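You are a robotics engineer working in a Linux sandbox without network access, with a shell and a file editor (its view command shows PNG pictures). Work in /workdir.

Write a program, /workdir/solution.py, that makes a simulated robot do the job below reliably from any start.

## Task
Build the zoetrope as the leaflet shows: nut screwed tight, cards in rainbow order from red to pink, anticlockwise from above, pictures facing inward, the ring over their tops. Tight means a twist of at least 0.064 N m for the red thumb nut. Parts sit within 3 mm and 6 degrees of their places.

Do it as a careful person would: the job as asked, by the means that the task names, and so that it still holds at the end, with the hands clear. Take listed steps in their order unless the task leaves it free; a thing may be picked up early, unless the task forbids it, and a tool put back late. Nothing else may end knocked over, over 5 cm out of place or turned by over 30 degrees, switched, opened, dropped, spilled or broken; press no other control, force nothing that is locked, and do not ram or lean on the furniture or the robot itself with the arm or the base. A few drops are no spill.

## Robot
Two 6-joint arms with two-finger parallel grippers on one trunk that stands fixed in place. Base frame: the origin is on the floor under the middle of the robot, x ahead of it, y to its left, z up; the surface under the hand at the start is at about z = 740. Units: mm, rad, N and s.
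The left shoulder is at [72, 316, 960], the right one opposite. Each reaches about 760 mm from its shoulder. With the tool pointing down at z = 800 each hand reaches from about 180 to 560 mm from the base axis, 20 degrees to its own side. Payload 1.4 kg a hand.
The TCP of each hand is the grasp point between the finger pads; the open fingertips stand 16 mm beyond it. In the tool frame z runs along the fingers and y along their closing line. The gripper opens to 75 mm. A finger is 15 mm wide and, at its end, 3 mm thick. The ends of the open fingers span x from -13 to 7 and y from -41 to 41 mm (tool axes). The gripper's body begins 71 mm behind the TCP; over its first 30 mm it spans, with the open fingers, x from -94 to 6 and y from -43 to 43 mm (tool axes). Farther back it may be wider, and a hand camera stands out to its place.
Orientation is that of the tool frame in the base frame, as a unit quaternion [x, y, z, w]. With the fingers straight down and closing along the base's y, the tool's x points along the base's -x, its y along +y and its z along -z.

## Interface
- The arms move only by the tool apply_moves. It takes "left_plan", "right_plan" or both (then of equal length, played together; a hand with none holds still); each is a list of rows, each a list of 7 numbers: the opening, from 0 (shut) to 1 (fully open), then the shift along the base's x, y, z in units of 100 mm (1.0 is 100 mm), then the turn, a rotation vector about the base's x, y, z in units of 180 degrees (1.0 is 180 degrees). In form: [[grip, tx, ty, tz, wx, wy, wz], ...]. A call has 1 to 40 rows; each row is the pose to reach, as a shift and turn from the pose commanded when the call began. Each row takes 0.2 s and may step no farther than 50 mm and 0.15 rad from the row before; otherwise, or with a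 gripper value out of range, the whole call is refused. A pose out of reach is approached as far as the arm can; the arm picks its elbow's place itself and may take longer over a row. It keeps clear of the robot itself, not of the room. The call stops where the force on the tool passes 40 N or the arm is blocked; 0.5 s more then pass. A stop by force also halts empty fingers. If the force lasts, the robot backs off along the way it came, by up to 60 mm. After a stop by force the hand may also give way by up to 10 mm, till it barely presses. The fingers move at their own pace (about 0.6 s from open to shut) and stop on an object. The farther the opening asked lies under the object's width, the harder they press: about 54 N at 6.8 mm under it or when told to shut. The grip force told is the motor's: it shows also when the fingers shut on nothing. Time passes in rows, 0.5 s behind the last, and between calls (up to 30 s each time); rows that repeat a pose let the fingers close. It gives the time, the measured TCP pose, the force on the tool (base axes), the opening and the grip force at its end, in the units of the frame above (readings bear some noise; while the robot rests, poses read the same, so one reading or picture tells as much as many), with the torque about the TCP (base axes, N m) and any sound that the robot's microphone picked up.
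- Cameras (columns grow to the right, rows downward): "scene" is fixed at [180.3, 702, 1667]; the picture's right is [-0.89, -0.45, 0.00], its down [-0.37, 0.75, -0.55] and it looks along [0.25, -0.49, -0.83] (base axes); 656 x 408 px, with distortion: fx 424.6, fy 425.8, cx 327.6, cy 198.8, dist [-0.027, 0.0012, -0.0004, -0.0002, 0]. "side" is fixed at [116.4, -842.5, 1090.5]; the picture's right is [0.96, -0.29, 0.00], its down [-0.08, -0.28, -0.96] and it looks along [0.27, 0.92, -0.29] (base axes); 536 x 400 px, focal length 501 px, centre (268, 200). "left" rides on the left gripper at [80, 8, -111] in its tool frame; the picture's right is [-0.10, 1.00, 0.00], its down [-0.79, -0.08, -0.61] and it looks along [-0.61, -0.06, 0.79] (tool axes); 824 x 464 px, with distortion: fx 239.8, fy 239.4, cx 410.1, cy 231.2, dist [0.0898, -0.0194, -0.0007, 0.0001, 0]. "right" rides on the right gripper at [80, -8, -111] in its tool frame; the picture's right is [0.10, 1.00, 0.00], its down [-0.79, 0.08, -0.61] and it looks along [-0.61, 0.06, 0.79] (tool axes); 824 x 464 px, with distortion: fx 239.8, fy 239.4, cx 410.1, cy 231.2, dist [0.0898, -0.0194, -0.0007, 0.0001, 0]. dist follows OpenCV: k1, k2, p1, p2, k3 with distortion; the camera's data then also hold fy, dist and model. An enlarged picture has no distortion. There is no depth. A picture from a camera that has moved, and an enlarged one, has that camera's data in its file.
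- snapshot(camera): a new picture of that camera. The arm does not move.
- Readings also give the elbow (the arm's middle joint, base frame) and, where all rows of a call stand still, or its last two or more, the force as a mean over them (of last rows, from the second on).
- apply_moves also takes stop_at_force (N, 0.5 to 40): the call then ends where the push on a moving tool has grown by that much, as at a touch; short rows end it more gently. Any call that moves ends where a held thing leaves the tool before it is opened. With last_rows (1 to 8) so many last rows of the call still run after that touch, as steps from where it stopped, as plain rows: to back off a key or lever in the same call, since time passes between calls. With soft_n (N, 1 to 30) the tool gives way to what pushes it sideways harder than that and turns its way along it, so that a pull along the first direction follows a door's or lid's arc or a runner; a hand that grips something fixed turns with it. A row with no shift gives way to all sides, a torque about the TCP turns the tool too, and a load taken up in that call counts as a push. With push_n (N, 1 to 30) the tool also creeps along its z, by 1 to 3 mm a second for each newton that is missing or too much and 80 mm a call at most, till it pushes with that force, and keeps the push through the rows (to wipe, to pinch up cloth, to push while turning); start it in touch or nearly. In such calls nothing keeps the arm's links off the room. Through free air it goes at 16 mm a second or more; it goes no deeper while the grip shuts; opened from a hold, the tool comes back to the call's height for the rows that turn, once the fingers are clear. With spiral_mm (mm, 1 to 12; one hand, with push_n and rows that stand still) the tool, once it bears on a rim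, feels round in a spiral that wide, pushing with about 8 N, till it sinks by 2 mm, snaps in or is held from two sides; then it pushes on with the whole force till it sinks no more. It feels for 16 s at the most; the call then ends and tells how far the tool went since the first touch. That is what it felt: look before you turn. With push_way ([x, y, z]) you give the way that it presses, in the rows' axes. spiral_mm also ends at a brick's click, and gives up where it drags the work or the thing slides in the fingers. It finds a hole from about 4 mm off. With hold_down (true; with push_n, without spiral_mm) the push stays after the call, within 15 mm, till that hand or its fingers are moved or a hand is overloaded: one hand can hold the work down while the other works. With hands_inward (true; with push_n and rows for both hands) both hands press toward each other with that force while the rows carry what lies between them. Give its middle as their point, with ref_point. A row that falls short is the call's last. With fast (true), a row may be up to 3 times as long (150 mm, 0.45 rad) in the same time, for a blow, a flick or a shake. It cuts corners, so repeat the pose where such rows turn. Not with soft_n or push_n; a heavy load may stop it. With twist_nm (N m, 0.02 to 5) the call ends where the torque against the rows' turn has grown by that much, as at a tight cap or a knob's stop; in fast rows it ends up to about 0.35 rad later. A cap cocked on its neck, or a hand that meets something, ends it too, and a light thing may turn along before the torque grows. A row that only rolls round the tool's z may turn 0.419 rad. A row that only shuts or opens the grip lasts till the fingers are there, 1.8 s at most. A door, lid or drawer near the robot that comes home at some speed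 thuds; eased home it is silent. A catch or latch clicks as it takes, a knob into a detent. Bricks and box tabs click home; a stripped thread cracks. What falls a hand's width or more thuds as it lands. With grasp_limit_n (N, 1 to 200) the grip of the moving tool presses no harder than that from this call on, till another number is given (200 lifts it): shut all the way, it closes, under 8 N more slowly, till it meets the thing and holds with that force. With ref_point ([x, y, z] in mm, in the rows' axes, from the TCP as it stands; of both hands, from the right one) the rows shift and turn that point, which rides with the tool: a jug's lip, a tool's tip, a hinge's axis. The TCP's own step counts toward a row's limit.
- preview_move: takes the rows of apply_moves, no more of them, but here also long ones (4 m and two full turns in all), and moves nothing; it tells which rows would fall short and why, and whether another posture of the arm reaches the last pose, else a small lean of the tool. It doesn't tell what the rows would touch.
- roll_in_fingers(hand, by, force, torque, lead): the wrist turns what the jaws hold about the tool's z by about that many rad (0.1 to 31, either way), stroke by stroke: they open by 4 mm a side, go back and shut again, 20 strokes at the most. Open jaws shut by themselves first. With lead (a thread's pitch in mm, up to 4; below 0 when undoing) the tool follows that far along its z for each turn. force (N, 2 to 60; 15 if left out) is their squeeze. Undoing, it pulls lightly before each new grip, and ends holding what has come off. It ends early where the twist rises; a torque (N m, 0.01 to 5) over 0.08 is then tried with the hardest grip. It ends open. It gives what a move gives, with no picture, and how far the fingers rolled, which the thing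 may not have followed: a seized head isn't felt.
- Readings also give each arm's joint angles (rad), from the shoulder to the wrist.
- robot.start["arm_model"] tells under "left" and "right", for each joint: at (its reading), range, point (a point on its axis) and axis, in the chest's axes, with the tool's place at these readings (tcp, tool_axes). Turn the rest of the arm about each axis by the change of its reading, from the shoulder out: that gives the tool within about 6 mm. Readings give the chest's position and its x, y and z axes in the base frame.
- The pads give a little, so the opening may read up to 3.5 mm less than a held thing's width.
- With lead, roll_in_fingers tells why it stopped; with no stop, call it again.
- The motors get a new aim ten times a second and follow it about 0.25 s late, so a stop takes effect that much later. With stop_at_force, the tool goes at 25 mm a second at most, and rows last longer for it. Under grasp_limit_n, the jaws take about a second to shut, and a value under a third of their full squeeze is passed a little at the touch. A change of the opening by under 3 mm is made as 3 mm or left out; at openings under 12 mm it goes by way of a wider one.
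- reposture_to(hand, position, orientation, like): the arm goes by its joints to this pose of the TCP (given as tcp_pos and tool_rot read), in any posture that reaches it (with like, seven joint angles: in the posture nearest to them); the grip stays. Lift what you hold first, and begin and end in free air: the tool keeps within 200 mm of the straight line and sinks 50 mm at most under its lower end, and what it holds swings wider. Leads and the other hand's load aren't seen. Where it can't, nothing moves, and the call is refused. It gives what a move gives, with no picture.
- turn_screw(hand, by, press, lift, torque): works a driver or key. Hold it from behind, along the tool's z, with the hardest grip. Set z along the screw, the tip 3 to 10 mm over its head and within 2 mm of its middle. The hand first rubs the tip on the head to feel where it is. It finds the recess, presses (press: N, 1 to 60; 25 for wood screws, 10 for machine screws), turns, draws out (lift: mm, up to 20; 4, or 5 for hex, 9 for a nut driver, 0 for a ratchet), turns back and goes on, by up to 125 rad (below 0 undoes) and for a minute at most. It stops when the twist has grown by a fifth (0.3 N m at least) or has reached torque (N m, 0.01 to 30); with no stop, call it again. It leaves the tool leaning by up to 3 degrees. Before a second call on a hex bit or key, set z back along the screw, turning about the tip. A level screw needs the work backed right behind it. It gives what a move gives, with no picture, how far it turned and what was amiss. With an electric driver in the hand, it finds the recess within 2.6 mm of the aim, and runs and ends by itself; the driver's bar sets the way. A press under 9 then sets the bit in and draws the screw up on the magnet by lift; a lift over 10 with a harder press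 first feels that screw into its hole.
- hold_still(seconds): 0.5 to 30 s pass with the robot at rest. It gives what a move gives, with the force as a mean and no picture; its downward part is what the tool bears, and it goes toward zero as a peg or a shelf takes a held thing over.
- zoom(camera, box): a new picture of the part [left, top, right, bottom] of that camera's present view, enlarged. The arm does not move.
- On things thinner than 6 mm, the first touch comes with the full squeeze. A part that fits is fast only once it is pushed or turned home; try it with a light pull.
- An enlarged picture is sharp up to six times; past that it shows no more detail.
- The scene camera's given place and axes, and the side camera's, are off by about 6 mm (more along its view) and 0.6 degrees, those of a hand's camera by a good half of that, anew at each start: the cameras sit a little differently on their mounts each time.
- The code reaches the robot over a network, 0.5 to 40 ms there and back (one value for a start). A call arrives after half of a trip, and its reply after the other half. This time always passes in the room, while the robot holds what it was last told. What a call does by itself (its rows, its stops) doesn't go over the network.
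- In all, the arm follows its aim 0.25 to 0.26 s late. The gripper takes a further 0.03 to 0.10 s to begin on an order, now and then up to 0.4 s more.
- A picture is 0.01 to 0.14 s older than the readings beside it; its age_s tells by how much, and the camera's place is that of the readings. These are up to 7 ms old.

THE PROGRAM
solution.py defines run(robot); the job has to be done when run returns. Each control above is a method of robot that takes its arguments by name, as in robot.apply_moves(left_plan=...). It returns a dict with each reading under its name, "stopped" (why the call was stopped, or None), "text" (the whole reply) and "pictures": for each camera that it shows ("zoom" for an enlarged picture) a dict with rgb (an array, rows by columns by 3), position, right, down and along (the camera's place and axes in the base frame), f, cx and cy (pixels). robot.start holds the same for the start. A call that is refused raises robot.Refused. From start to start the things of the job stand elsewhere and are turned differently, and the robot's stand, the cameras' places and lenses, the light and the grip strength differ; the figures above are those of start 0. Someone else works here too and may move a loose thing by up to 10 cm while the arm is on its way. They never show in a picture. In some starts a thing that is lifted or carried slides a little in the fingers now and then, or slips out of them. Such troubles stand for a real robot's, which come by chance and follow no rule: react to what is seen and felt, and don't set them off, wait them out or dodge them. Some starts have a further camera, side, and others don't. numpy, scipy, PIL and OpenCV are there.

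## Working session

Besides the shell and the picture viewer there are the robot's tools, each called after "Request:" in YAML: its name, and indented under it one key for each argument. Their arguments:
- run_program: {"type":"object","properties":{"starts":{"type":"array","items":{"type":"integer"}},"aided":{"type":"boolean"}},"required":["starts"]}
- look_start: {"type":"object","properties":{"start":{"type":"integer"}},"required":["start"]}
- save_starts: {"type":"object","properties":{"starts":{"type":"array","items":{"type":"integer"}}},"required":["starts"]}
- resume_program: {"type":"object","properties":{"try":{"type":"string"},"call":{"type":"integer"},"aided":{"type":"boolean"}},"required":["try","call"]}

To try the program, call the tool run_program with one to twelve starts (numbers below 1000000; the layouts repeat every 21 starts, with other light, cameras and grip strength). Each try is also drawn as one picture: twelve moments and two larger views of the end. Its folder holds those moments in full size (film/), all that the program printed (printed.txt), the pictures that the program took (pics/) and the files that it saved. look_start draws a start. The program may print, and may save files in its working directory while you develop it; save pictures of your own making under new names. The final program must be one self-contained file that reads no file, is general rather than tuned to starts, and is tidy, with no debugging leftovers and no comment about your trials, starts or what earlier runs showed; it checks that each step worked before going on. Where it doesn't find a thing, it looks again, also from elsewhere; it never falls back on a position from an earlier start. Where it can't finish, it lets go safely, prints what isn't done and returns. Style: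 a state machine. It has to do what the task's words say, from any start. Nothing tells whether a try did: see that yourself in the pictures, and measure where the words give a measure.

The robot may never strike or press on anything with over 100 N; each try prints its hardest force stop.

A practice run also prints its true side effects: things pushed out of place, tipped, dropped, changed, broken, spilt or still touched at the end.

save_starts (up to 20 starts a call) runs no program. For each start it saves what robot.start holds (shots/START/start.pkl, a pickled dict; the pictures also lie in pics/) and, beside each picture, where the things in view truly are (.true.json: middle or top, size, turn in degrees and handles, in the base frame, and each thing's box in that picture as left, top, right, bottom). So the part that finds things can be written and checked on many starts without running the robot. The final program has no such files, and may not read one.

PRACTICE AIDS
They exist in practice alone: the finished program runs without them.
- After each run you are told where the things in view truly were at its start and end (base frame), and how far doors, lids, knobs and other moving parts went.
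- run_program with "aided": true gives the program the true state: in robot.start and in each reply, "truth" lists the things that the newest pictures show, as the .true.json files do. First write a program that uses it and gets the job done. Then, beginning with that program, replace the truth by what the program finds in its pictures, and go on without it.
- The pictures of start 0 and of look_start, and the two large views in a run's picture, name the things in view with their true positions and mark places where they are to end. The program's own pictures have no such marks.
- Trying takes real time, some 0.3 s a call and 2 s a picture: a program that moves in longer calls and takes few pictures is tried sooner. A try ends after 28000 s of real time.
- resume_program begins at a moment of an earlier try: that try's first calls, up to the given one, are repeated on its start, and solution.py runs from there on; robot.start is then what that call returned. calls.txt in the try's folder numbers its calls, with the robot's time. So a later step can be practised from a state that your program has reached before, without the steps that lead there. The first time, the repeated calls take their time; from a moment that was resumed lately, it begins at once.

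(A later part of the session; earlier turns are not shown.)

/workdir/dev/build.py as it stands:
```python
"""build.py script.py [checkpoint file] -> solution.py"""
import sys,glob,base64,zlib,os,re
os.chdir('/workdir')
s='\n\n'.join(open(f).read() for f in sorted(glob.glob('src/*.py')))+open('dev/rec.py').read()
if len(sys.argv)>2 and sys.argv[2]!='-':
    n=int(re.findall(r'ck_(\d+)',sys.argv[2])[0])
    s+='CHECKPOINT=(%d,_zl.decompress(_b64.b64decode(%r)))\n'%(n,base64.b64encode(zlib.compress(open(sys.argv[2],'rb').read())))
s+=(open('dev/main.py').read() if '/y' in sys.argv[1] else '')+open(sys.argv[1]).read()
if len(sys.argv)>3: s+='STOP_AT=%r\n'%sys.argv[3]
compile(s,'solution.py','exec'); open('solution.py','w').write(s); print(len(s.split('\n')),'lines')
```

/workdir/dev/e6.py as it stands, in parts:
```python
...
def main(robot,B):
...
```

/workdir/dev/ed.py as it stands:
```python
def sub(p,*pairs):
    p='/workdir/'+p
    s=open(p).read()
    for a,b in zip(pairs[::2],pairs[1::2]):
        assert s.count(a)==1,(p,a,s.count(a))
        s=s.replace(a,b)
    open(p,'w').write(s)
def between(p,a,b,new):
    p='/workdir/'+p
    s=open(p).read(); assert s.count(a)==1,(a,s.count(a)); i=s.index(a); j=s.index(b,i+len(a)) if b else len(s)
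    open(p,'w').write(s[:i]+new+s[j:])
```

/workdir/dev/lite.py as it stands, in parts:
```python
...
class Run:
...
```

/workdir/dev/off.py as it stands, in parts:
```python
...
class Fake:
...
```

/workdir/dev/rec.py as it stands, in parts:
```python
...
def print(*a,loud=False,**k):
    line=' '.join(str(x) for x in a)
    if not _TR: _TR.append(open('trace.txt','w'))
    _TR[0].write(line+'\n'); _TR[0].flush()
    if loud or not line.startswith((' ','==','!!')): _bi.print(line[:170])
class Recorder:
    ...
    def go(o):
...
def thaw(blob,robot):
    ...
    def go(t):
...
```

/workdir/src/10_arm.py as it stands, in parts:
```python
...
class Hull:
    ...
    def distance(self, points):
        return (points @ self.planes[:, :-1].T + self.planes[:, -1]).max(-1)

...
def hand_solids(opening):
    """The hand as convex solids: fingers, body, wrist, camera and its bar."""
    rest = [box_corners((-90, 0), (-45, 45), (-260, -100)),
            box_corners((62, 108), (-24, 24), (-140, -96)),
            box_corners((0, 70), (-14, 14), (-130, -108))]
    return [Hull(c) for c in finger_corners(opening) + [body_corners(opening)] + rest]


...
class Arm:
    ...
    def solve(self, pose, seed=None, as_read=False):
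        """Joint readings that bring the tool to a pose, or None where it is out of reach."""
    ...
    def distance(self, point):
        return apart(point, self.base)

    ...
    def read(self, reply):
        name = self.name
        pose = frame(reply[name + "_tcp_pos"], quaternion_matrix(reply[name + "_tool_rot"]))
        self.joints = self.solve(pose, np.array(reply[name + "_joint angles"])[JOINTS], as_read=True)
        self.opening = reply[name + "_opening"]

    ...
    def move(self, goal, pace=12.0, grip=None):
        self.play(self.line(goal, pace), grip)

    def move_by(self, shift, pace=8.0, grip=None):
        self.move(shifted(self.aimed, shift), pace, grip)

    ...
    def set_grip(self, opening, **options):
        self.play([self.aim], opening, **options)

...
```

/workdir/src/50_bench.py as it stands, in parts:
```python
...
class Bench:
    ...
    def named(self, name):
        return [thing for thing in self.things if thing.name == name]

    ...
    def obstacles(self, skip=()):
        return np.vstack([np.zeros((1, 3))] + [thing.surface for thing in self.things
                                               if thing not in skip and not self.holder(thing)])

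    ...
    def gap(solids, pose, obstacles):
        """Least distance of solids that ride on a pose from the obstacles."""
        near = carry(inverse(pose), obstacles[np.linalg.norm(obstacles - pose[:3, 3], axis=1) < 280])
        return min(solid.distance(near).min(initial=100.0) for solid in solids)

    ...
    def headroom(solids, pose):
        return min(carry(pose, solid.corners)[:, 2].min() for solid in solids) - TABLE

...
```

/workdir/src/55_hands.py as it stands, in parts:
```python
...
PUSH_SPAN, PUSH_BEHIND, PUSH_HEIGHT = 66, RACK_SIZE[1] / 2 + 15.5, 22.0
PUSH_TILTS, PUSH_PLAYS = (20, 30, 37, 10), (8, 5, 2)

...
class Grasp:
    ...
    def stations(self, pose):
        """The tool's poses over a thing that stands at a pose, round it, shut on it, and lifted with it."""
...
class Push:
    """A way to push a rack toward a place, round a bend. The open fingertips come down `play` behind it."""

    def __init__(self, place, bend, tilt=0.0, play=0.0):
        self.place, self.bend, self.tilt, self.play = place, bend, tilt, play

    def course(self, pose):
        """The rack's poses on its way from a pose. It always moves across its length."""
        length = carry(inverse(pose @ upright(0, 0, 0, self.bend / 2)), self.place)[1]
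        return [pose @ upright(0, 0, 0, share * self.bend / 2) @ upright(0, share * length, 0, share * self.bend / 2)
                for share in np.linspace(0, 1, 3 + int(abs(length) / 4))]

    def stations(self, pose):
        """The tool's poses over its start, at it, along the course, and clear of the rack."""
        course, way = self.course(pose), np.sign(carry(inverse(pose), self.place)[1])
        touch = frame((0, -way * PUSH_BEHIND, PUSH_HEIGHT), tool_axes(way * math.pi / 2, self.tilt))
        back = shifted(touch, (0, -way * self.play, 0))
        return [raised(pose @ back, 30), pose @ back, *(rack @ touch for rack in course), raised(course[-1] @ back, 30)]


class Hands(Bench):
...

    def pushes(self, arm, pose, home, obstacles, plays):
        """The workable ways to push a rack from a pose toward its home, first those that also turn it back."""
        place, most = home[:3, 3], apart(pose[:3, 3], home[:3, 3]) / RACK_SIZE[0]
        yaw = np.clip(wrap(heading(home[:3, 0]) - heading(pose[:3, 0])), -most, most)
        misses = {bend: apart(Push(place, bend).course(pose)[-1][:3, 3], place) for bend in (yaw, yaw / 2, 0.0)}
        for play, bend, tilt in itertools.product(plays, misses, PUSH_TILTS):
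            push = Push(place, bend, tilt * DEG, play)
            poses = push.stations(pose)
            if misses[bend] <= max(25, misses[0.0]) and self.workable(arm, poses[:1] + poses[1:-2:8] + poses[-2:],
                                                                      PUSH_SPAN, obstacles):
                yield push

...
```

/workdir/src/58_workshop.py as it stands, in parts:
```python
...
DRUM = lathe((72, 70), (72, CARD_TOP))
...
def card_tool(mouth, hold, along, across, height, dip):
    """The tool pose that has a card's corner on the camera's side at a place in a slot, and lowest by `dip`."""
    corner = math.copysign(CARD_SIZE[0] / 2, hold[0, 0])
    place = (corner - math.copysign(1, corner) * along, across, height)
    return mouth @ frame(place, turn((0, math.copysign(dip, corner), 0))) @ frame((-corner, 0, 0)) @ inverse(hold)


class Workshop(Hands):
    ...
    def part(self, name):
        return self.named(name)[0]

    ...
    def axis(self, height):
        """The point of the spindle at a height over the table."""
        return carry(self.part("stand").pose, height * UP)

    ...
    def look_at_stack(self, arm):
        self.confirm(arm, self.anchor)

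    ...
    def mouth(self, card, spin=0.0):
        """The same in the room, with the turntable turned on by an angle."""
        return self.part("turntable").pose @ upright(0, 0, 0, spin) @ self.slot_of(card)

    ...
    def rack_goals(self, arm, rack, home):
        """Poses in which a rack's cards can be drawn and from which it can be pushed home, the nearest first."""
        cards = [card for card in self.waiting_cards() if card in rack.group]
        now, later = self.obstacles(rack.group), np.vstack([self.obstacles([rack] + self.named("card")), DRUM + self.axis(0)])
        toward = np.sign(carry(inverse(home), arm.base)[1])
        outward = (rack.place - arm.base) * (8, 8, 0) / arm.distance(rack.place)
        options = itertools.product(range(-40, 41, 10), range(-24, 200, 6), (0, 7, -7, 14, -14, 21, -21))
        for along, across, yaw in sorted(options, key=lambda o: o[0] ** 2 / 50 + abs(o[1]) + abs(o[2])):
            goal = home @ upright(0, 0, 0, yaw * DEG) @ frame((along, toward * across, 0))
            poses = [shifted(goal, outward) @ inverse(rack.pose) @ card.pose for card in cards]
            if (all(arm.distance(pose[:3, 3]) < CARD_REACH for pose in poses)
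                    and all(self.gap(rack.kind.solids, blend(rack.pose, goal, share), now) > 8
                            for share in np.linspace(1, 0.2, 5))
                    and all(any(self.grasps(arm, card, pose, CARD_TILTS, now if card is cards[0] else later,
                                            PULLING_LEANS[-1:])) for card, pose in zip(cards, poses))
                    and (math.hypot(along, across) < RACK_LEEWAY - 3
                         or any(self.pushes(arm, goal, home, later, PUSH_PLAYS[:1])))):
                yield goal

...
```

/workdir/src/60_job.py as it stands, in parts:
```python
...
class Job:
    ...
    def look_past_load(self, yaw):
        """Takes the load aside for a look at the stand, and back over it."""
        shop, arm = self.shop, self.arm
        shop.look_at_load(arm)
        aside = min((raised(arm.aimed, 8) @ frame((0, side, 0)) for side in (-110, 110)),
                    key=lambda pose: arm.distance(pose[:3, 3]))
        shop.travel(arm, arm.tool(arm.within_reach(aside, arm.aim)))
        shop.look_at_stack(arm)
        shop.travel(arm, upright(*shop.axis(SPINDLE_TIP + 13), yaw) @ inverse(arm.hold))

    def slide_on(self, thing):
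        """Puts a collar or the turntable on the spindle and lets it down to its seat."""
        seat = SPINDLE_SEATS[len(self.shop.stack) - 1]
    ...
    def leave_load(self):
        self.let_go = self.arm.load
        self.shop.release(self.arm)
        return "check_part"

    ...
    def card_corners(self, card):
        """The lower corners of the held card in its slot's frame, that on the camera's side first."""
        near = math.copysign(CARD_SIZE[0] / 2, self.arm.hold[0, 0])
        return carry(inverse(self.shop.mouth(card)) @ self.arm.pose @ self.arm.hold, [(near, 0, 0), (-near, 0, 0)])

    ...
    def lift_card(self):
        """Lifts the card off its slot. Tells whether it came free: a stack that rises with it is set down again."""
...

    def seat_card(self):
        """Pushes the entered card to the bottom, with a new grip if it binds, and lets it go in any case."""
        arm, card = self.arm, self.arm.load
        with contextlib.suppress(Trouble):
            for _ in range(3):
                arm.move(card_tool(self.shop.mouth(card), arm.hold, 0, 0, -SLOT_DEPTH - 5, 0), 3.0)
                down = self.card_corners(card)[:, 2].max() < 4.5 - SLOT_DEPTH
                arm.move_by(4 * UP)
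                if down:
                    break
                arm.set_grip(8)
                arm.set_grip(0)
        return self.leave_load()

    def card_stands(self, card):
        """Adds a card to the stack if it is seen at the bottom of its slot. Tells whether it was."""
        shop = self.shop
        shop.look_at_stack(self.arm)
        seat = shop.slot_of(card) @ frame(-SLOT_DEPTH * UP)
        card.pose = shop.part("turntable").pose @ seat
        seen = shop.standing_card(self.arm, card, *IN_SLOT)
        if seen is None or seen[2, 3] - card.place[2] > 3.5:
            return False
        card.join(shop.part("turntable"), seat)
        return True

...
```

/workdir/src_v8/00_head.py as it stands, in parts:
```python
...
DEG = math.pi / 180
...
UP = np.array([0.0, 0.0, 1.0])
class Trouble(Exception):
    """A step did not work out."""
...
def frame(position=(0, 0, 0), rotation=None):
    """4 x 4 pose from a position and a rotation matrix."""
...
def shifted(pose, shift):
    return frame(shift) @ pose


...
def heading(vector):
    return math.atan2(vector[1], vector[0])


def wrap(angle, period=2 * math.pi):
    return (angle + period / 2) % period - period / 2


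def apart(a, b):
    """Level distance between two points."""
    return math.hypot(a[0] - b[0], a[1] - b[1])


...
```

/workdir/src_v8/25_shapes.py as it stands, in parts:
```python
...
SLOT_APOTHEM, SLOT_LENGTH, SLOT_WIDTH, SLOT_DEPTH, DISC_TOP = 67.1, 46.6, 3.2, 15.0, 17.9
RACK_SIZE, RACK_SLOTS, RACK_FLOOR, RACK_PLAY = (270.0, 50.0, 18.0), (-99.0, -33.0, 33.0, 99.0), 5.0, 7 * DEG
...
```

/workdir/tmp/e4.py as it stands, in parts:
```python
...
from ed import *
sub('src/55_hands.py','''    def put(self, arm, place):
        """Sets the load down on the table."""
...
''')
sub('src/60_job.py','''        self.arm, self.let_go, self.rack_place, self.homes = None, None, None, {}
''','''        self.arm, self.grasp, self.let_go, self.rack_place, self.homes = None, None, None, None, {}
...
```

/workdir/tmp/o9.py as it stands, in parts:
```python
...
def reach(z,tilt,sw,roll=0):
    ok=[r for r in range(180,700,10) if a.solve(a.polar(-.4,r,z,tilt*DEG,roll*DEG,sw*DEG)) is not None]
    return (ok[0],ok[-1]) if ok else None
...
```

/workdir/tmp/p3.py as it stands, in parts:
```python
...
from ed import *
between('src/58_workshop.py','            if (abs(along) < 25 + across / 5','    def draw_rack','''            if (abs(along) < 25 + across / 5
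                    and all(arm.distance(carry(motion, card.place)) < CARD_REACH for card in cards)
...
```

```bash
cd /workdir && cat src/50_bench.py; cat dev/main.py
```

```text
# ---------------------------------------------------------------- moving and looking among the things

# Views of the survey: bearing from the arm's base toward its own side, radius, height, tilt, roll.
SURVEY = {
    "left": [(28, 360, 1000, 5, 0), (12, 450, 930, 0, -90), (0, 450, 950, 10, 0), (0, 330, 1000, 0, 0),
             (-30, 400, 925, 0, 85), (-28, 450, 950, 10, 20), (-38, 330, 990, 0, 0), (-48, 430, 930, 0, -40),
             (-22, 440, 925, 0, -80)],
    "right": [(5, 330, 1000, 0, 0), (-5, 440, 925, 0, 85), (-12, 450, 950, 10, 0), (-32, 330, 990, 0, 0),
              (-42, 470, 950, 15, -10), (-48, 430, 930, 0, -40), (-22, 440, 925, 0, -80)],
}
WELL_SEEN = 0.5
# How loosely a card stands across its plane and within it (see fit_card).
IN_RACK, IN_SLOT = ((4, 0.04, 0.025), (3, 1.2, 0.008)), ((0.5, 0.03, 0.01), (0.5, 4, 0.005))
IN_FINGERS, REGRIPPED = ((0.4, 0.01, 0.003), (1.8, 3.5, 0.035)), ((0.4, 0.01, 0.003), (5, 3.5, 0.05))
# At this height over the table, a hand or its load clears whatever may have been put in its way.
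CRUISING_HEIGHT = SPINDLE_TIP + 10


class Bench:
    """The things on the table, ways for the hands among them, and looks at them."""

    def __init__(self, arms):
        self.arms, self.things, self.unseen, self.room = arms, [], [], None
        self.rim_to_slots = np.zeros(3)

    def named(self, name):
        return [thing for thing in self.things if thing.name == name]

    def nearest_arms(self, point):
        return sorted(self.arms, key=lambda arm: arm.distance(point))

    def holder(self, thing):
        return next((arm for arm in self.arms if arm.load in thing.group), None)

    def obstacles(self, skip=()):
        return np.vstack([np.zeros((1, 3))] + [thing.surface for thing in self.things
                                               if thing not in skip and not self.holder(thing)])

    def places(self, room, every=5):
        """Places on the table, every so many cells, that have this much of it all round them."""
        return GRID[::every, ::every][self.room[::every, ::every] > room] - 8 * UP

    # -- ways

    @staticmethod
    def gap(solids, pose, obstacles):
        """Least distance of solids that ride on a pose from the obstacles."""
        near = carry(inverse(pose), obstacles[np.linalg.norm(obstacles - pose[:3, 3], axis=1) < 280])
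        return min(solid.distance(near).min(initial=100.0) for solid in solids)

    @staticmethod
    def headroom(solids, pose):
        return min(carry(pose, solid.corners)[:, 2].min() for solid in solids) - TABLE

    def travel(self, arm, goal, grip=None):
        """Takes the hand and its load to a pose by the lowest way that is clear. The grip changes on the way down."""
        end = arm.solve(goal)
        if end is None:
            raise Trouble(f"the {arm.name} arm cannot reach its next pose")
        self.park(self.arms[1 - self.arms.index(arm)])
        grip, obstacles = arm.grip if grip is None else grip, self.obstacles()
        load = [Hull(carry(arm.hold, solid.corners)) for solid in arm.load.kind.solids] if arm.load else []
        before = hand_solids(round(arm.opening)) + load
        after = before if arm.load else hand_solids(round(grip))

        def room(solids, pose):
            return min(self.gap(solids, pose, obstacles), self.headroom(solids, pose) - 12)

        def slack(stations):
            poses, across = [arm.tool(joints) for joints in arm.through(stations, 14)], len(arm.through(stations[:2], 14))
            return min((room(before if row < across else after, pose)
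                        - min(18, *(gap + 0.15 * apart(pose[:3, 3], at) for at, gap in ends))
                        for row, pose in enumerate(poses)), default=0)

        ends, ways = [(pose[:3, 3], room(solids, pose) - 2) for solids, pose in ((before, arm.aimed), (after, goal))], []
        far = apart(arm.aimed[:3, 3], goal[:3, 3]) > 60
        heights = [pose[2, 3] + far * max(0, CRUISING_HEIGHT - self.headroom(before, pose)) for pose in (arm.aimed, goal)]
        for lift in (0, 25, 50, 80, 110, 140, 180, 220):
            stations = [arm.above(joints, max(height, min(heights) + lift))
                        for joints, height in zip((arm.aim, end), heights)] + [end]
            ways.append((slack(stations), stations))
            if ways[-1][0] >= 0:
                break
        least, stations = max(ways, key=lambda way: way[0])
        if least < -8:
            raise Trouble(f"the {arm.name} hand has no clear way")
        arm.parked, arm.way_out, low = False, None, far and self.headroom(after, goal) < 60
        if low or grip != arm.grip:
            arm.go_through(stations[:2])
            stations = stations[2:]
        if low:
            self.glance(arm, goal[:3, 3])
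        arm.go_through(stations, grip)

    def park(self, arm):
        if not arm.parked:
            arm.go_through([arm.above(arm.aim, 990), arm.within_reach(arm.polar(arm.side * 45 * DEG, 300, 990))])
            arm.parked, arm.way_out = True, None

    def view(self, arm, bearing, radius, z, tilt=0.0, roll=0.0):
        """A picture from high up, with the arm well short of its full stretch."""
        pose = arm.polar(bearing, np.clip(radius, 230, 470), z, tilt, roll)
        self.travel(arm, arm.tool(arm.within_reach(pose)), FULL_OPENING)
        return arm.snapshot()

    # -- the survey

    def survey(self, aside):
        """Calibrates the arms and finds the table and all things on it, with the views turned by an angle."""
        pictures = []
        for arm in self.arms:
            for bearing, radius, z, tilt, roll in SURVEY[arm.name]:
                pictures.append(self.view(arm, arm.side * bearing * DEG + aside, radius, z, tilt * DEG,
                                          arm.side * roll * DEG))
                if len(pictures) % 3 == 1 and not arm.camera_shift.any():
                    calibrate_fingers(arm, arm.close_up(carry(arm.pose, box_corners((-20, 8), (-62, 62), (-45, 28)))))
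        for picture in pictures:
            picture.locate()
        self.things = calibrate(self.arms, pictures)
        missing = [name for name, count in {**ROUND_PARTS, "rack": 2}.items() if len(self.named(name)) < count]
        if missing:
            raise Trouble("not found: " + ", ".join(missing))
        room = table_room(pictures, self.things)
        for rack in self.named("rack"):
            arm = self.nearest_arms(rack.place)[0]
            pictures.append(self.view(arm, arm.bearing(rack.place) + aside, arm.distance(rack.place) - 70, 930, 12 * DEG))
            for along in RACK_SLOTS:
                self.things.append(Thing("card", np.eye(4)))
                self.things[-1].join(rack, frame((along, 0, RACK_FLOOR)))
        name_cards(self.named("card"), pictures, self.things)
        self.room = room

    # -- looks

    def close_up(self, arm, thing, border=14.0):
        """An enlarged picture of a thing, without what the others hide."""
        for holder in self.arms:
            if holder.load:
                holder.load.move_to(holder.pose @ holder.hold)
        middle = thing.surface.mean(0)
        spokes = thing.surface - middle
        spokes *= 1 + border / np.linalg.norm(spokes, axis=1, keepdims=True)
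        return arm.close_up(middle + spokes).screened_by(self.things, thing)

    def look(self, arm, thing, reach=8.0, least=0.38):
        """Corrects the pose of a thing, and of all that it stands with. Tells whether it was there.

        The farther it is from where it was expected, the more of its outline has to be met.
        """
        picture = self.close_up(arm, thing, reach + 6)
        depth = 0.8 if thing.name in ("rack", "nut") else 2.0
        spread = (reach, reach, depth, 0.005, 0.005, 0.03 if thing.name == "rack" else 1e-4)
        fit = Fit(picture, thing.resting, thing.kind.outlines, spread, reach)
        if thing.name == "turntable" and len(thing.group) > 1 and fit.share > 0.3:
            fit = self.fit_slots(picture, thing, fit)
        there = fit.share > least + min(0.12, 0.03 * apart(fit.pose[:3, 3], thing.place))
        if there:
            thing.move_to(fit.pose)
        return there

    def peek(self, arm, thing):
        """Corrects the pose of a thing that is mostly hidden by the load, by what shows of it."""
        fit = Fit(self.close_up(arm, thing), thing.pose, thing.kind.outlines, (2, 2, 0.3, 1e-3, 1e-3, 1e-4), 4)
        if fit.share > WELL_SEEN:
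            thing.move_to(fit.pose)
        elif fit.shown > 8:
            self.confirm(arm, thing)

    def fit_slots(self, picture, turntable, rim):
        """Refines the fit of the mounted turntable on its empty slots, or by what they told when last seen."""
        cards = [thing for thing in turntable.group if thing.colour]
        empty = [index for index in range(8)
                 if all(apart(carry(turntable.pose @ slot_pose(index), UP), card.place) > 20 for card in cards)]

        def brightness(yaw):
            middles = np.vstack([carry(slot_pose(index), np.outer(range(-22, 23, 4), (1, 0, 0))) for index in empty])
            colours, shown = picture.colours(carry(rim.pose @ upright(0, 0, 0, yaw), middles))
            return colours[shown].mean() if shown.sum() > 2 else np.inf

        for widest in ((5, 22) if cards else (22,)) if empty else ():
            guess = rim.pose @ upright(0, 0, 0, min(np.linspace(-widest, widest, 45) * DEG, key=brightness))
            slots = Fit(picture, guess, slot_outlines(empty), (1.5, 1.5, 1.5, 0.008, 0.008, 0.03), 2)
            if slots.share > 0.8 and slots.shown > 9:
                self.rim_to_slots = slots.pose[:3, 3] - rim.pose[:3, 3]
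                return slots
        rim.pose = shifted(rim.pose, self.rim_to_slots)
        return rim

    def standing_card(self, arm, card, across, within):
        """The pose in which a card is seen to stand, leaning either way in its slot, or None."""
        guesses = [level(card.pose) @ tipped(7 * UP, tip) for tip in (0, RACK_PLAY, -RACK_PLAY)]
        fit = fit_card(self.close_up(arm, card), card, guesses, across, within, 7 * UP)
        return fit.pose if fit.share > WELL_SEEN else None

    def look_at_load(self, arm, looseness=IN_FINGERS):
        """Measures how the load sits in the fingers. A card can only have slid and turned between them."""
        thing, picture, kind = arm.load, self.close_up(arm, arm.load, 10.0), arm.load.kind
        pivot, depth, arm.firm = (kind.floor + 6) * UP, kind.height - kind.floor, False
        if thing.colour:
            plane = np.array([(1, 0, 1), (0, 1, 0), (1, 0, 1)])
            pinched = picture.tool @ frame(arm.hold[:3, 3] * plane[0], nearest_rotation(arm.hold[:3, :3] * plane))
            fit = fit_card(picture, thing, [pinched], *looseness, pivot)
        else:
            fit = best_fit(Fit(picture, raised(picture.tool @ arm.hold, -slide), kind.outlines,
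                               (3, 3, 3, 0.02, 0.05, 1e-4), 5, 0.005, pivot=pivot) for slide in np.arange(0, depth, 6))
        if fit.share < WELL_SEEN:
            raise Trouble(f"the {thing.label} does not sit well in the fingers")
        arm.hold = inverse(picture.tool) @ fit.pose
        arm.firm = carry(inverse(arm.hold), FINGERTIPS)[:, 2].min() < kind.floor + depth / 2
        if not arm.firm and not thing.colour:
            raise Trouble(f"the {thing.label} has slid in the fingers")

    # -- things that are not where they were

    def glance(self, arm, place):
        """Makes sure that no part has come to lie near a place unseen."""
        chart = Chart(arm.snapshot())
        for name in ROUND_PARTS:
            loose = [thing for thing in self.named(name) if thing is thing.group[0] and not self.holder(thing)]
            for spot, _ in chart.find(KINDS[name], 0.55) if loose else ():
                if apart(spot, place) < 220 and all(apart(spot, thing.place) > 18 + thing.kind.outer / 5
                                                    for thing in self.named(name)):
                    thing = min(loose, key=lambda thing: apart(thing.place, spot))
                    before = thing.place
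                    if self.found_at(arm, thing, upright(*spot[:2])) and apart(before, thing.place) > 10:
                        raise Trouble(f"the {thing.label} has been moved")

    def found_at(self, arm, thing, pose):
        before = thing.pose
        thing.move_to(pose)
        if self.look(arm, thing, 12.0, WELL_SEEN):
            return True
        thing.move_to(before)
        return False

    def find_in(self, picture, thing):
        """Seeks a thing in a wide picture. Tells whether it was found."""
        height, yaw = thing.resting[2, 3], heading(thing.pose[:3, 0])
        chart = Chart(picture, height - TABLE)
        if thing.name == "rack":
            guesses = [upright(*rack.place, yaw + wrap(heading(rack.pose[:3, 0]) - yaw, math.pi))
                       for rack in find_racks([chart], self.named("stand")[0])]
        else:
            guesses = [upright(*place[:2], height, yaw)
                       for place, _ in chart.find(thing.kind, 0.2) + chart.find(thing.kind, 0.3, False)]
        twins = [other for other in self.named(thing.name) if other is not thing]
        return any(self.found_at(picture.arm, thing, guess)
                   for guess in [thing.resting] + sorted(guesses, key=lambda pose: apart(pose[:3, 3], thing.place))
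                   if all(apart(guess[:3, 3], twin.place) > 20 or twin in thing.group for twin in twins))

    def free_arm(self, point):
        return next(arm for arm in self.nearest_arms(point) if not arm.load)

    def find_again(self, thing):
        """Looks for a thing from ever other places."""
        arm = self.free_arm(thing.place)
        for bearing, short, z in ((0, 90, 960), (14, 140, 980), (-14, 140, 980), (0, 0, 960), (35, 90, 980),
                                  (-35, 90, 980)):
            radius = arm.distance(thing.place) - short
            if self.find_in(self.view(arm, arm.bearing(thing.place) + bearing * DEG, radius, z, 12 * DEG), thing):
                return
        raise Trouble(f"the {thing.label} is not to be seen")

    def follow(self, arm, thing, reach=8.0):
        """Looks at a thing that the hand has just left, and if it does not show from there, from elsewhere."""
        if not self.look(arm, thing, reach):
            self.find_again(thing)

    def confirm(self, arm, thing):
        """Looks at a thing. If it is not there, it is noted as unseen and the step is given up."""
        if not self.look(arm, thing):
            self.unseen.append(thing)
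            raise Trouble(f"the {thing.label} is not where it was")

    def sight(self, arm, thing):
        """Confirms a thing, or a card and what it stands in. Returns the pose in which it is seen."""
        self.confirm(arm, next(base for base in thing.group if base.name in ("rack", "turntable")) if thing.colour else thing)
        pose = self.standing_card(arm, thing, *IN_RACK) if thing.colour else thing.pose
        if pose is None:
            raise Trouble(f"the {thing.label} is not in its slot")
        return pose

# ---- development driver
import time as _time, sys as _sys
STOP_AT=None; EXPERIMENT=None
def _instrument(robot):
    fi=Fit.__init__
    def fit(s,picture,guess,outlines,spread,reach,*a,**k):
        fi(s,picture,guess,outlines,spread,reach,*a,**k)
        who=_sys._getframe(1).f_code.co_name
        if who in('fit_card','fitted'): return
        if who=='<genexpr>': who='look_at_load'
        if who in('fit_slots',): return print('   [%d] fit slots share %.2f at'%(robot.n,s.share),s.pose[:3,3],'yaw %.1f'%(heading(s.pose[:3,0])/DEG))
        print('   [%d] fit %s %s step'%(robot.n,who,getattr(outlines,'__qualname__','').split('_')[0]),s.step[:3],s.step[3:]/DEG,'share %.2f'%s.share,'at',s.pose[:3,3])
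    Fit.__init__=fit
    fc=fit_card
    def card(picture,c,guesses,*a):
        r=fc(picture,c,guesses,*a); pose,share,guess=r.pose,r.share,guesses[0]; d=difference(np.eye(4),inverse(guess@frame(a[2]))@pose@frame(a[2]))
        print('   [%d] fit %s %s step'%(robot.n,_sys._getframe(1).f_code.co_name,c.colour),d[:3],d[3:]/DEG,'share %.2f'%share)
        return r
    globals()['fit_card']=card
    def d(x):
        if isinstance(x,(bool,np.bool_,str)): return str(x)
        if isinstance(x,Thing): return x.label
        if isinstance(x,Arm): return x.name
        if isinstance(x,Push): return 'bend%.0f tilt%.0f play%.0f'%(x.bend/DEG,x.tilt/DEG,x.play)
        if isinstance(x,Grasp): return '%s %s tilt%.0f lean%.0f'%(x.arm.name,x.thing.label,math.acos(min(1,-x.hold[2,2]))/DEG,x.lean/DEG)
        if isinstance(x,np.ndarray) and x.shape==(4,4): return 'tilt%.0f'%(math.acos(min(1,-x[2,2]))/DEG) if x[2,2]<0 else 'pose'
        return str(np.round(x,2)) if x is not None and np.size(x)<7 else str(x) if x is None else ''
    def trace(cls,name,head=True):
        f=getattr(cls,name)
        def g(s,*a,**k):
            if head: print(' [%d t=%.0f] %s('%(robot.n,robot.t,name)+', '.join(d(x) for x in a)+')')
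            r=f(s,*a,**k)
            arm=getattr(s,'arm',None)
            if isinstance(r,(bool,np.bool_,float)) or name in('touch_down','ring_miss','card_corners','hover'):
                print('  [%d] %s ->'%(robot.n,name),d(r if not isinstance(r,np.ndarray) else r.ravel()),'lag',difference(arm.aimed,arm.pose)[:3] if arm else '')
            return r
        setattr(cls,name,g)
    for n in('regrip','pick','put','drag','find_again','bring','haul','push'): trace(Workshop,n)
    for n in('hover','aim_card','spin_by'): trace(Job,n)
    for n in('lift_card','let_down','take_in','nut_height','stroke','enter_slot','ring_miss','thread_holds','touch_down','card_corners'): trace(Job,n,False)
    def state(name):
        f=getattr(Job,name)
        def g(s):
            t=_time.process_time()
            try: r=f(s)
            except Trouble:
                print('!! TROUBLE at call',robot.n); raise
            except ValueError:
                import traceback
                print('!! VALUEERROR at call',robot.n,traceback.format_exc()); raise
            s.state=r; checkpoint(robot,s,'next: %s (cpu %.0f)'%(r,_time.process_time()-t))
            if name=='survey':
                for x in s.shop.things: print('   ',x.label,x.place)
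            return 'done' if r==STOP_AT else r
        setattr(Job,name,g)
    for n in 'survey recover find_part check_part place_stand mount_collar mount_turntable start_nut reach_nut tighten_nut take_card regrip_card seat_card insert_card spin_turntable haul_rack return_rack fit_ring lift_ring'.split(): state(n)
def run(robot):
    robot=Recorder(robot,CHECKPOINT[0] if CHECKPOINT else 0)
    _instrument(robot)
    job=thaw(CHECKPOINT[1],robot) if CHECKPOINT else Job(robot)
    try:
        job.run()
        if EXPERIMENT: EXPERIMENT(job,robot)
    except Exception:
        import traceback
        tb=traceback.format_exc(); print(' '+tb); _bi.print('CRASH', ' | '.join(l.strip() for l in tb.split('\n')[-5:] if l.strip(' ~^'))[:300])
    finally: robot.dump()
```

```bash
cd /workdir && cat > tmp/t95.py <<'E'
import sys; sys.path.insert(0,'/workdir/dev')
from lite import *
np.set_printoptions(precision=1,suppress=True)
R=Run('050_start95')
print(R.cks)
for ck in (377,707):
    job=thaw(open(R.d+'/ck_%04d.pkl'%ck,'rb').read(),Fake(R.st)); shop=job.shop
    rack,home=list(job.homes.items())[0]; arm=shop.arms[0]
    print('ck',ck,'rack',rack.place,heading(rack.pose[:3,0])/DEG,'home',home[:3,3],heading(home[:3,0])/DEG,'stack',shop.axis(0),[ (r.place,heading(r.pose[:3,0])/DEG) for r in shop.named('rack')],'ring',shop.part('ring').place)
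    groups={'all':np.vstack([shop.obstacles([rack] + shop.named("card")), DRUM + shop.axis(0)]) if ck==377 else shop.obstacles([rack])}
    pose=rack.pose
    place, most = home[:3, 3], apart(pose[:3, 3], home[:3, 3]) / RACK_SIZE[0]
    yaw = np.clip(wrap(heading(home[:3, 0]) - heading(pose[:3, 0])), -most, most)
    for bend in (yaw,yaw/2,0):
      for tilt in (0,10,20,30,37,44):
        p=Push(place,bend,tilt*DEG,2); poses=p.stations(pose); poses=poses[:1] + poses[1:-2:8] + poses[-2:]
        solids=hand_solids(PUSH_SPAN); j=None; reach=[]
        for q in poses:
            outward = (q[:3, 3] - arm.base) * (1, 1, 0) / arm.distance(q[:3, 3])
            j=arm.solve(shifted(q,9*outward)); reach.append(int(j is not None))
        print(' bend %.0f tilt %d miss %.0f'%(bend/DEG,tilt,apart(p.course(pose)[-1][:3,3],place)),reach,'head',np.array([shop.headroom(solids,q) for q in poses]).min().round(1),'gap',np.array([shop.gap(solids,q,groups['all']) for q in poses]))
E
python3 tmp/t95.py; grep -n "haul\|return_rack\|push" runs/050_start95/trace.txt | head -30
```

```text
[43, 58, 103, 105, 182, 183, 205, 207, 275, 359, 377, 390, 401, 405, 407, 419, 435, 439, 441, 454, 476, 480, 482, 492, 508, 512, 514, 527, 540, 544, 546, 558, 580, 584, 586, 599, 624, 628, 630, 644, 658, 701, 705, 707, 709, 718, 773, 775, 784, 828, 830, 836]
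ck 377 rack [561.9 298.2 741.4] 90.45270637453592 home [691.7 269.5 740. ] 110.54973825119532 stack [461.7 152.5 742.8] [(array([461.4, 391.4, 740. ]), 92.19031579340187), (array([561.9, 298.2, 741.4]), 90.45270637453592)] ring [ 511.7 -325.3  740. ]
 bend 20 tilt 0 miss 52 [1, 1, 0, 0, 0, 0, 0, 0] head 7.3 gap [16.  14.2 29.2 25.9 26.5 42.8 46.6 44.6]
 bend 20 tilt 10 miss 52 [1, 1, 1, 0, 0, 0, 0, 0] head 6.5 gap [13.3 11.3 22.6 23.6 17.  25.3 28.7 30.3]
 bend 20 tilt 20 miss 52 [1, 1, 1, 1, 1, 0, 0, 0] head 6.3 gap [10.3  8.9 15.2 20.2 11.  14.6 15.  16.9]
 bend 20 tilt 30 miss 52 [1, 1, 1, 1, 1, 1, 1, 1] head 6.6 gap [ 9.6  6.8  8.5 19.6  5.8  7.6  7.9  7.6]
 bend 20 tilt 37 miss 52 [1, 1, 1, 1, 1, 1, 1, 1] head 7.2 gap [ 9.2  4.7  5.9 13.8  3.   1.9  1.5  5.1]
 bend 20 tilt 44 miss 52 [1, 1, 1, 1, 1, 1, 1, 1] head 7.9 gap [ 8.8  4.3  3.8  0.8 -0.4  1.   0.9  0.9]
 bend 10 tilt 0 miss 41 [1, 1, 0, 0, 0, 0, 0, 0] head 7.2 gap [16.  14.2 27.6 37.8 34.1 43.5 46.3 46.4]
 bend 10 tilt 10 miss 41 [1, 1, 1, 0, 0, 0, 0, 0] head 6.5 gap [13.3 11.3 22.2 32.6 28.2 31.9 35.  37. ]
 bend 10 tilt 20 miss 41 [1, 1, 1, 1, 1, 0, 0, 0] head 6.3 gap [10.3  8.9 15.  27.  25.4 25.7 26.1 26.1]
 bend 10 tilt 30 miss 41 [1, 1, 1, 1, 1, 1, 1, 1] head 6.6 gap [ 9.6  6.8  9.7 18.8 24.6 19.7 21.  21.2]
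 bend 10 tilt 37 miss 41 [1, 1, 1, 1, 1, 1, 1, 1] head 7.2 gap [ 9.2  4.7  8.1 15.  12.4 12.8 15.4 19.6]
 bend 10 tilt 44 miss 41 [1, 1, 1, 1, 1, 1, 1, 1] head 7.9 gap [ 8.8  4.3  5.6  2.5 -0.1  2.9  7.5 15.5]
 bend 0 tilt 0 miss 30 [1, 1, 0, 0, 0, 0, 0, 0] head 7.2 gap [16.  14.2 27.3 43.7 46.9 47.9 50.3 54.4]
 bend 0 tilt 10 miss 30 [1, 1, 1, 0, 0, 0, 0, 0] head 6.5 gap [13.3 11.3 20.5 34.5 43.3 45.5 47.9 49.3]
 bend 0 tilt 20 miss 30 [1, 1, 1, 1, 1, 0, 0, 0] head 6.3 gap [10.3  8.9 16.  26.8 40.4 43.3 44.6 46.1]
 bend 0 tilt 30 miss 30 [1, 1, 1, 1, 1, 1, 1, 1] head 6.6 gap [ 9.6  6.8 11.5 21.3 26.3 25.4 33.1 43.8]
 bend 0 tilt 37 miss 30 [1, 1, 1, 1, 1, 1, 1, 1] head 7.1 gap [ 9.2  4.7 10.4 16.3 12.4 13.9 22.8 39.3]
 bend 0 tilt 44 miss 30 [1, 1, 1, 1, 1, 1, 1, 1] head 7.9 gap [ 8.8  4.3  7.1  3.2  1.4  2.8 10.8 30. ]
ck 707 rack [560.6 295.4 741.3] 89.96145388938011 home [691.7 269.5 740. ] 110.54973825119532 stack [461.9 154.7 742.3] [(array([461.9, 389.1, 739.7]), 92.89203527054815), (array([560.6, 295.4, 741.3]), 89.96145388938011)] ring [ 511.7 -325.3  740. ]
 bend 21 tilt 0 miss 49 [1, 1, 0, 0, 0, 0, 0, 0] head 7.3 gap [15.1 12.5 25.7 22.4 25.2 40.  47.2 45.8]
 bend 21 tilt 10 miss 49 [1, 1, 1, 1, 0, 0, 0, 0] head 6.5 gap [12.1  9.3 18.7 22.  17.4 21.7 27.1 30.4]
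 bend 21 tilt 20 miss 49 [1, 1, 1, 1, 1, 0, 0, 0] head 6.3 gap [ 9.6  5.4 12.1 17.2  9.5 12.  13.3 14.4]
 bend 21 tilt 30 miss 49 [1, 1, 1, 1, 1, 1, 1, 1] head 6.6 gap [ 5.5  3.1  7.2 17.1  3.1  4.6  7.6  5.4]
 bend 21 tilt 37 miss 49 [1, 1, 1, 1, 1, 1, 1, 1] head 7.2 gap [ 5.5  1.8  6.1 10.8  0.7 -0.8  0.2  4.4]
 bend 21 tilt 44 miss 49 [1, 1, 1, 1, 1, 1, 1, 1] head 7.9 gap [ 5.5  0.7  1.3  4.2  0.2 -2.1  0.2 -0.3]
 bend 10 tilt 0 miss 38 [1, 1, 0, 0, 0, 0, 0, 0] head 7.3 gap [15.1 12.5 24.3 34.  33.8 38.4 44.1 42.1]
 bend 10 tilt 10 miss 38 [1, 1, 1, 1, 0, 0, 0, 0] head 6.5 gap [12.1  9.3 19.6 29.2 24.6 30.2 33.5 33.5]
 bend 10 tilt 20 miss 38 [1, 1, 1, 1, 1, 0, 0, 0] head 6.3 gap [ 9.6  5.4 12.7 24.3 22.1 23.8 25.3 26.9]
 bend 10 tilt 30 miss 38 [1, 1, 1, 1, 1, 1, 1, 1] head 6.6 gap [ 5.5  3.1  9.3 17.3 21.5 16.4 18.1 20.3]
 bend 10 tilt 37 miss 38 [1, 1, 1, 1, 1, 1, 1, 1] head 7.2 gap [ 5.5  1.8  7.  11.3 12.7 12.6 12.9 16.9]
 bend 10 tilt 44 miss 38 [1, 1, 1, 1, 1, 1, 1, 1] head 7.9 gap [ 5.5  0.7  3.6  5.8 -0.1 -0.1  7.5 12.9]
 bend 0 tilt 0 miss 26 [1, 1, 0, 0, 0, 0, 0, 0] head 7.3 gap [15.1 12.5 25.1 41.5 44.5 47.1 48.9 53.4]
 bend 0 tilt 10 miss 26 [1, 1, 1, 1, 0, 0, 0, 0] head 6.5 gap [12.1  9.3 17.7 35.1 39.7 42.1 45.2 49.3]
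 bend 0 tilt 20 miss 26 [1, 1, 1, 1, 1, 0, 0, 0] head 6.3 gap [ 9.6  5.4 15.7 23.8 39.7 40.  41.  43.6]
 bend 0 tilt 30 miss 26 [1, 1, 1, 1, 1, 1, 1, 1] head 6.6 gap [ 5.5  3.1 10.6 17.7 25.5 25.6 31.2 40. ]
 bend 0 tilt 37 miss 26 [1, 1, 1, 1, 1, 1, 1, 1] head 7.2 gap [ 5.5  1.8  7.1 15.7 12.3 12.4 21.2 37.7]
 bend 0 tilt 44 miss 26 [1, 1, 1, 1, 1, 1, 1, 1] head 7.9 gap [ 5.5  0.7  4.9  4.5  0.1  1.5  9.5 28.6]
204:== checkpoint 359 t=565 next: haul_rack (cpu 1)
205: [359 t=565] haul(left purple card tilt0 lean36, pose)
555:== checkpoint 707 t=1003 next: return_rack (cpu 1)
557:return_rack: the rack cannot be pushed back
558:== checkpoint 709 t=1006 next: return_rack (cpu 0)
560:return_rack: the rack cannot be pushed back
565:== checkpoint 718 t=1020 next: return_rack (cpu 1)
567:return_rack: the rack cannot be pushed back
638:== checkpoint 830 t=1162 next: return_rack (cpu 1)
640:return_rack: the rack cannot be pushed back
643:== checkpoint 836 t=1169 next: return_rack (cpu 1)
645:return_rack: the rack cannot be pushed back
646:== checkpoint 836 t=1169 next: return_rack (cpu 0)
648:return_rack: the rack cannot be pushed back
649:== checkpoint 836 t=1169 next: return_rack (cpu 0)
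651:return_rack: the rack cannot be pushed back
652:== checkpoint 836 t=1169 next: return_rack (cpu 0)
654:return_rack: the rack cannot be pushed back
655:== checkpoint 836 t=1169 next: return_rack (cpu 0)
657:return_rack: the rack cannot be pushed back
658:== checkpoint 836 t=1169 next: return_rack (cpu 0)
660:return_rack: the rack cannot be pushed back
661:Not done: the step 'return_rack' and those after it.
```

```bash
cd /workdir && cp -r src src_v9 && cat > tmp/p1.py <<'E'
import sys; sys.path.insert(0,'dev')
from ed import *
sub('src/55_hands.py',
'PUSH_TILTS, PUSH_PLAYS = (20, 30, 37, 10), (8, 5, 2)',
'''PUSH_TILTS = (20, 30, 37, 10)
# Where the fingertips come down: how far behind the rack, and how far from its middle. The best comes first.
PUSH_STARTS = list(itertools.product((8, 5, 2), (0, 10, -10, 18, -18)))''',
'''    """A way to push a rack toward a place, round a bend. The open fingertips come down `play` behind it."""

    def __init__(self, place, bend, tilt=0.0, play=0.0):
        self.place, self.bend, self.tilt, self.play = place, bend, tilt, play
''','''    """A way to push a rack toward a place, round a bend, with the open fingertips."""

    def __init__(self, place, bend, tilt=0.0, play=0.0, aside=0.0):
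        self.place, self.bend, self.tilt, self.play, self.aside = place, bend, tilt, play, aside
''',
'touch = frame((0, -way * PUSH_BEHIND','touch = frame((self.aside, -way * PUSH_BEHIND',
'def pushes(self, arm, pose, home, obstacles, plays):','def pushes(self, arm, pose, home, obstacles, starts):',
'''        for play, bend, tilt in itertools.product(plays, misses, PUSH_TILTS):
            push = Push(place, bend, tilt * DEG, play)''','''        for start, bend, tilt in itertools.product(starts, misses, PUSH_TILTS):
            push = Push(place, bend, tilt * DEG, *start)''')
sub('src/58_workshop.py','PUSH_PLAYS[:1]','PUSH_STARTS[:1]')
sub('src/60_job.py','PUSH_PLAYS','PUSH_STARTS',
'''        shop.look_at_stack(arm)
        corners = self.card_corners(card)
        return (corners[:, 2].max() < -4.7 and abs(corners[0, 1]) < 2 and abs(corners[:, 0].mean()) < 4.5
                and arm.held_up < 3.5)
''','''        depth = self.card_depth(card)
        if 4.7 < depth < 7:
            arm.move_by(-3 * UP, 2.0)
            depth = self.card_depth(card)
        return depth >= 7

    def card_depth(self, card):
        """How deep the higher corner of the held card is in its slot, and zero if the card is beside it or held up."""
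        self.shop.look_at_stack(self.arm)
        x, y, z = self.card_corners(card).T
        return -z.max() if abs(x.mean()) < 4.5 and np.abs(y).max() < 2.2 and self.arm.held_up < 3.5 else 0.0
''')
between('src/60_job.py','    def seat_card(self):','    def card_stands(self, card):','''    def seat_card(self):
        """Pushes the entered card to the bottom and lets it go. One that binds in its slot is pushed with a new grip."""
        arm, card, free = self.arm, self.arm.load, False
        with contextlib.suppress(Trouble):
            for _ in range(3):
                arm.move(card_tool(self.shop.mouth(card), arm.hold, 0, 0, -SLOT_DEPTH - 5, 0), 3.0)
                down = self.card_corners(card)[:, 2].max() < 4.5 - SLOT_DEPTH
                arm.move_by(4 * UP)
                free = not down and self.lift_card()
                if down or free:
                    break
                arm.set_grip(8)
                arm.set_grip(0)
        if free:
            raise Trouble(f"the {card.label} does not go to the bottom of its slot")
        return self.leave_load()

''')
sub('dev/main.py',"'bend%.0f tilt%.0f play%.0f'%(x.bend/DEG,x.tilt/DEG,x.play)","'bend%.0f tilt%.0f play%.0f aside%.0f'%(x.bend/DEG,x.tilt/DEG,x.play,x.aside)")
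E
python3 tmp/p1.py && sed -n '/def seat_card/,/def spin_turntable/p' src/60_job.py; cat dev/ed.py; grep -n PUSH_PLAYS -r dev src tmp/*.py; cat tmp/e80.py
```

```text
    def seat_card(self):
        """Pushes the entered card to the bottom and lets it go. One that binds in its slot is pushed with a new grip."""
        arm, card, free = self.arm, self.arm.load, False
        with contextlib.suppress(Trouble):
            for _ in range(3):
                arm.move(card_tool(self.shop.mouth(card), arm.hold, 0, 0, -SLOT_DEPTH - 5, 0), 3.0)
                down = self.card_corners(card)[:, 2].max() < 4.5 - SLOT_DEPTH
                arm.move_by(4 * UP)
                free = not down and self.lift_card()
                if down or free:
                    break
                arm.set_grip(8)
                arm.set_grip(0)
        if free:
            raise Trouble(f"the {card.label} does not go to the bottom of its slot")
        return self.leave_load()

    def card_stands(self, card):
        """Adds a card to the stack if it is seen at the bottom of its slot. Tells whether it was."""
        shop = self.shop
        shop.look_at_stack(self.arm)
        seat = shop.slot_of(card) @ frame(-SLOT_DEPTH * UP)
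        card.pose = shop.part("turntable").pose @ seat
        seen = shop.standing_card(self.arm, card, *IN_SLOT)
        if seen is None or seen[2, 3] - card.place[2] > 3.5:
            return False
        card.join(shop.part("turntable"), seat)
        return True

    def spin_turntable(self):
def sub(p,*pairs):
    p='/workdir/'+p
    s=open(p).read()
    for a,b in zip(pairs[::2],pairs[1::2]):
        assert s.count(a)==1,(p,a,s.count(a))
        s=s.replace(a,b)
    open(p,'w').write(s)
def between(p,a,b,new):
    p='/workdir/'+p
    s=open(p).read(); assert s.count(a)==1,(a,s.count(a)); i=s.index(a); j=s.index(b,i+len(a)) if b else len(s)
    open(p,'w').write(s[:i]+new+s[j:])
tmp/p1.py:4:'PUSH_TILTS, PUSH_PLAYS = (20, 30, 37, 10), (8, 5, 2)',
tmp/p1.py:22:sub('src/58_workshop.py','PUSH_PLAYS[:1]','PUSH_STARTS[:1]')
tmp/p1.py:23:sub('src/60_job.py','PUSH_PLAYS','PUSH_STARTS',
tmp/t80.py:9:    for p in shop.pushes(arm,rack.pose,home,obs,PUSH_PLAYS):
import re,glob,numpy as np
np.set_printoptions(precision=1,suppress=True,linewidth=200)
rows=[]
for f in sorted(glob.glob('/workdir/runs/04[2-9]_*/trace.txt')+glob.glob('/workdir/runs/05*/trace.txt')):
    L=open(f).read().split('\n'); yaw=[]
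    for i,l in enumerate(L):
        m=re.search(r'fit slots share.*yaw ([-\d.]+)',l)
        if m: yaw.append(float(m[1]))
        m=re.search(r'\[(\d+)\] enter_slot -> (\w+) lag \[(.*?)\]',l)
        if m:
            c=[float(x) for x in re.search(r'\[([^\]]*)\] lag',L[i-1])[1].split()]
            seats=[]; ok=None
            for k in L[i+1:i+30]:
                if 'card_corners' in k: seats.append([float(x) for x in re.search(r'\[([^\]]*)\] lag',k)[1].split()]+[float(re.search(r'lag \[(.*?)\]',k)[1].split()[2])])
                if 'take_in' in k: ok='True' in k; break
                if 'aim_card(' in k: break
            sgn=np.sign(c[0])
            rows.append((f.split('/')[-2],int(m[1]),m[2]=='True',ok,c,float(m[3].split()[2]),(yaw[-1]-yaw[-2])*sgn,seats,sgn))
good=[r for r in rows if r[2] and r[3]]
print(len(rows),len(good))
A=np.array([[ (r[4][0]+r[4][3])/2*r[8],r[4][1],r[4][4],r[4][2],r[4][5],r[5],r[6]] for r in good])
print('xmean ynear yfar znear zfar heldup turn'); print(np.percentile(A,[0,1,5,50,95,99,100],axis=0))
print('seat first'); S=np.array([[ (r[7][0][0]+r[7][0][3])/2*r[8],r[7][0][1],r[7][0][4],r[7][0][2],r[7][0][5],r[7][0][6],len(r[7])] for r in good if r[7]]); print(np.percentile(S,[0,1,5,50,95,99,100],axis=0))
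for r in rows:
    if not(r[2] and r[3]) or len(r[7])>1 or abs(r[4][4])>1.8 or r[6]<0.5: print(r[0],r[1],r[2],r[3],np.array(r[4]),r[5],'turn %.1f'%r[6],[np.array(s) for s in r[7]] if r[2] else '')
```

```bash
cd /workdir && cat > tmp/t80.py <<'E'
import sys; sys.path.insert(0,'/workdir/dev')
from lite import *
np.set_printoptions(precision=2,suppress=True)
for name,ck in (('050_start95',707),('048_start80',628)):
    R=Run(name)
    job=thaw(open(R.d+'/ck_%04d.pkl'%ck,'rb').read(),Fake(R.st)); shop=job.shop
    rack,home=list(job.homes.items())[0]; arm=shop.arms[0]
    for p in list(shop.pushes(arm,rack.pose,home,shop.obstacles([rack]),PUSH_STARTS))[:6]:
        e=p.course(rack.pose)[-1]; print(name,'bend %.0f tilt %.0f'%(p.bend/DEG,p.tilt/DEG),p.play,p.aside,'miss %.0f'%apart(e[:3,3],home[:3,3]),'yaw %.0f'%(heading(e[:3,0])/DEG))
E
python3 tmp/t80.py && timeout 500 python3 -u dev/fake.py 11 -q | tail -5; python3 dev/build.py dev/main.py
```

```text
050_start95 bend 0 tilt 30 8 10 miss 26 yaw 90
050_start95 bend 0 tilt 37 8 10 miss 26 yaw 90
050_start95 bend 0 tilt 30 8 18 miss 26 yaw 90
050_start95 bend 0 tilt 37 8 18 miss 26 yaw 90
050_start95 bend 0 tilt 30 5 10 miss 26 yaw 90
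050_start95 bend 0 tilt 37 5 10 miss 26 yaw 90
048_start80 bend 21 tilt 30 8 18 miss 19 yaw 113
048_start80 bend 11 tilt 30 8 18 miss 30 yaw 103
048_start80 bend 0 tilt 30 8 18 miss 42 yaw 92
048_start80 bend 21 tilt 30 5 0 miss 19 yaw 113
048_start80 bend 21 tilt 37 5 0 miss 19 yaw 113
048_start80 bend 11 tilt 30 5 0 miss 30 yaw 103
11 OK 238s cpu, 324 calls 851s: 
2892 lines
```

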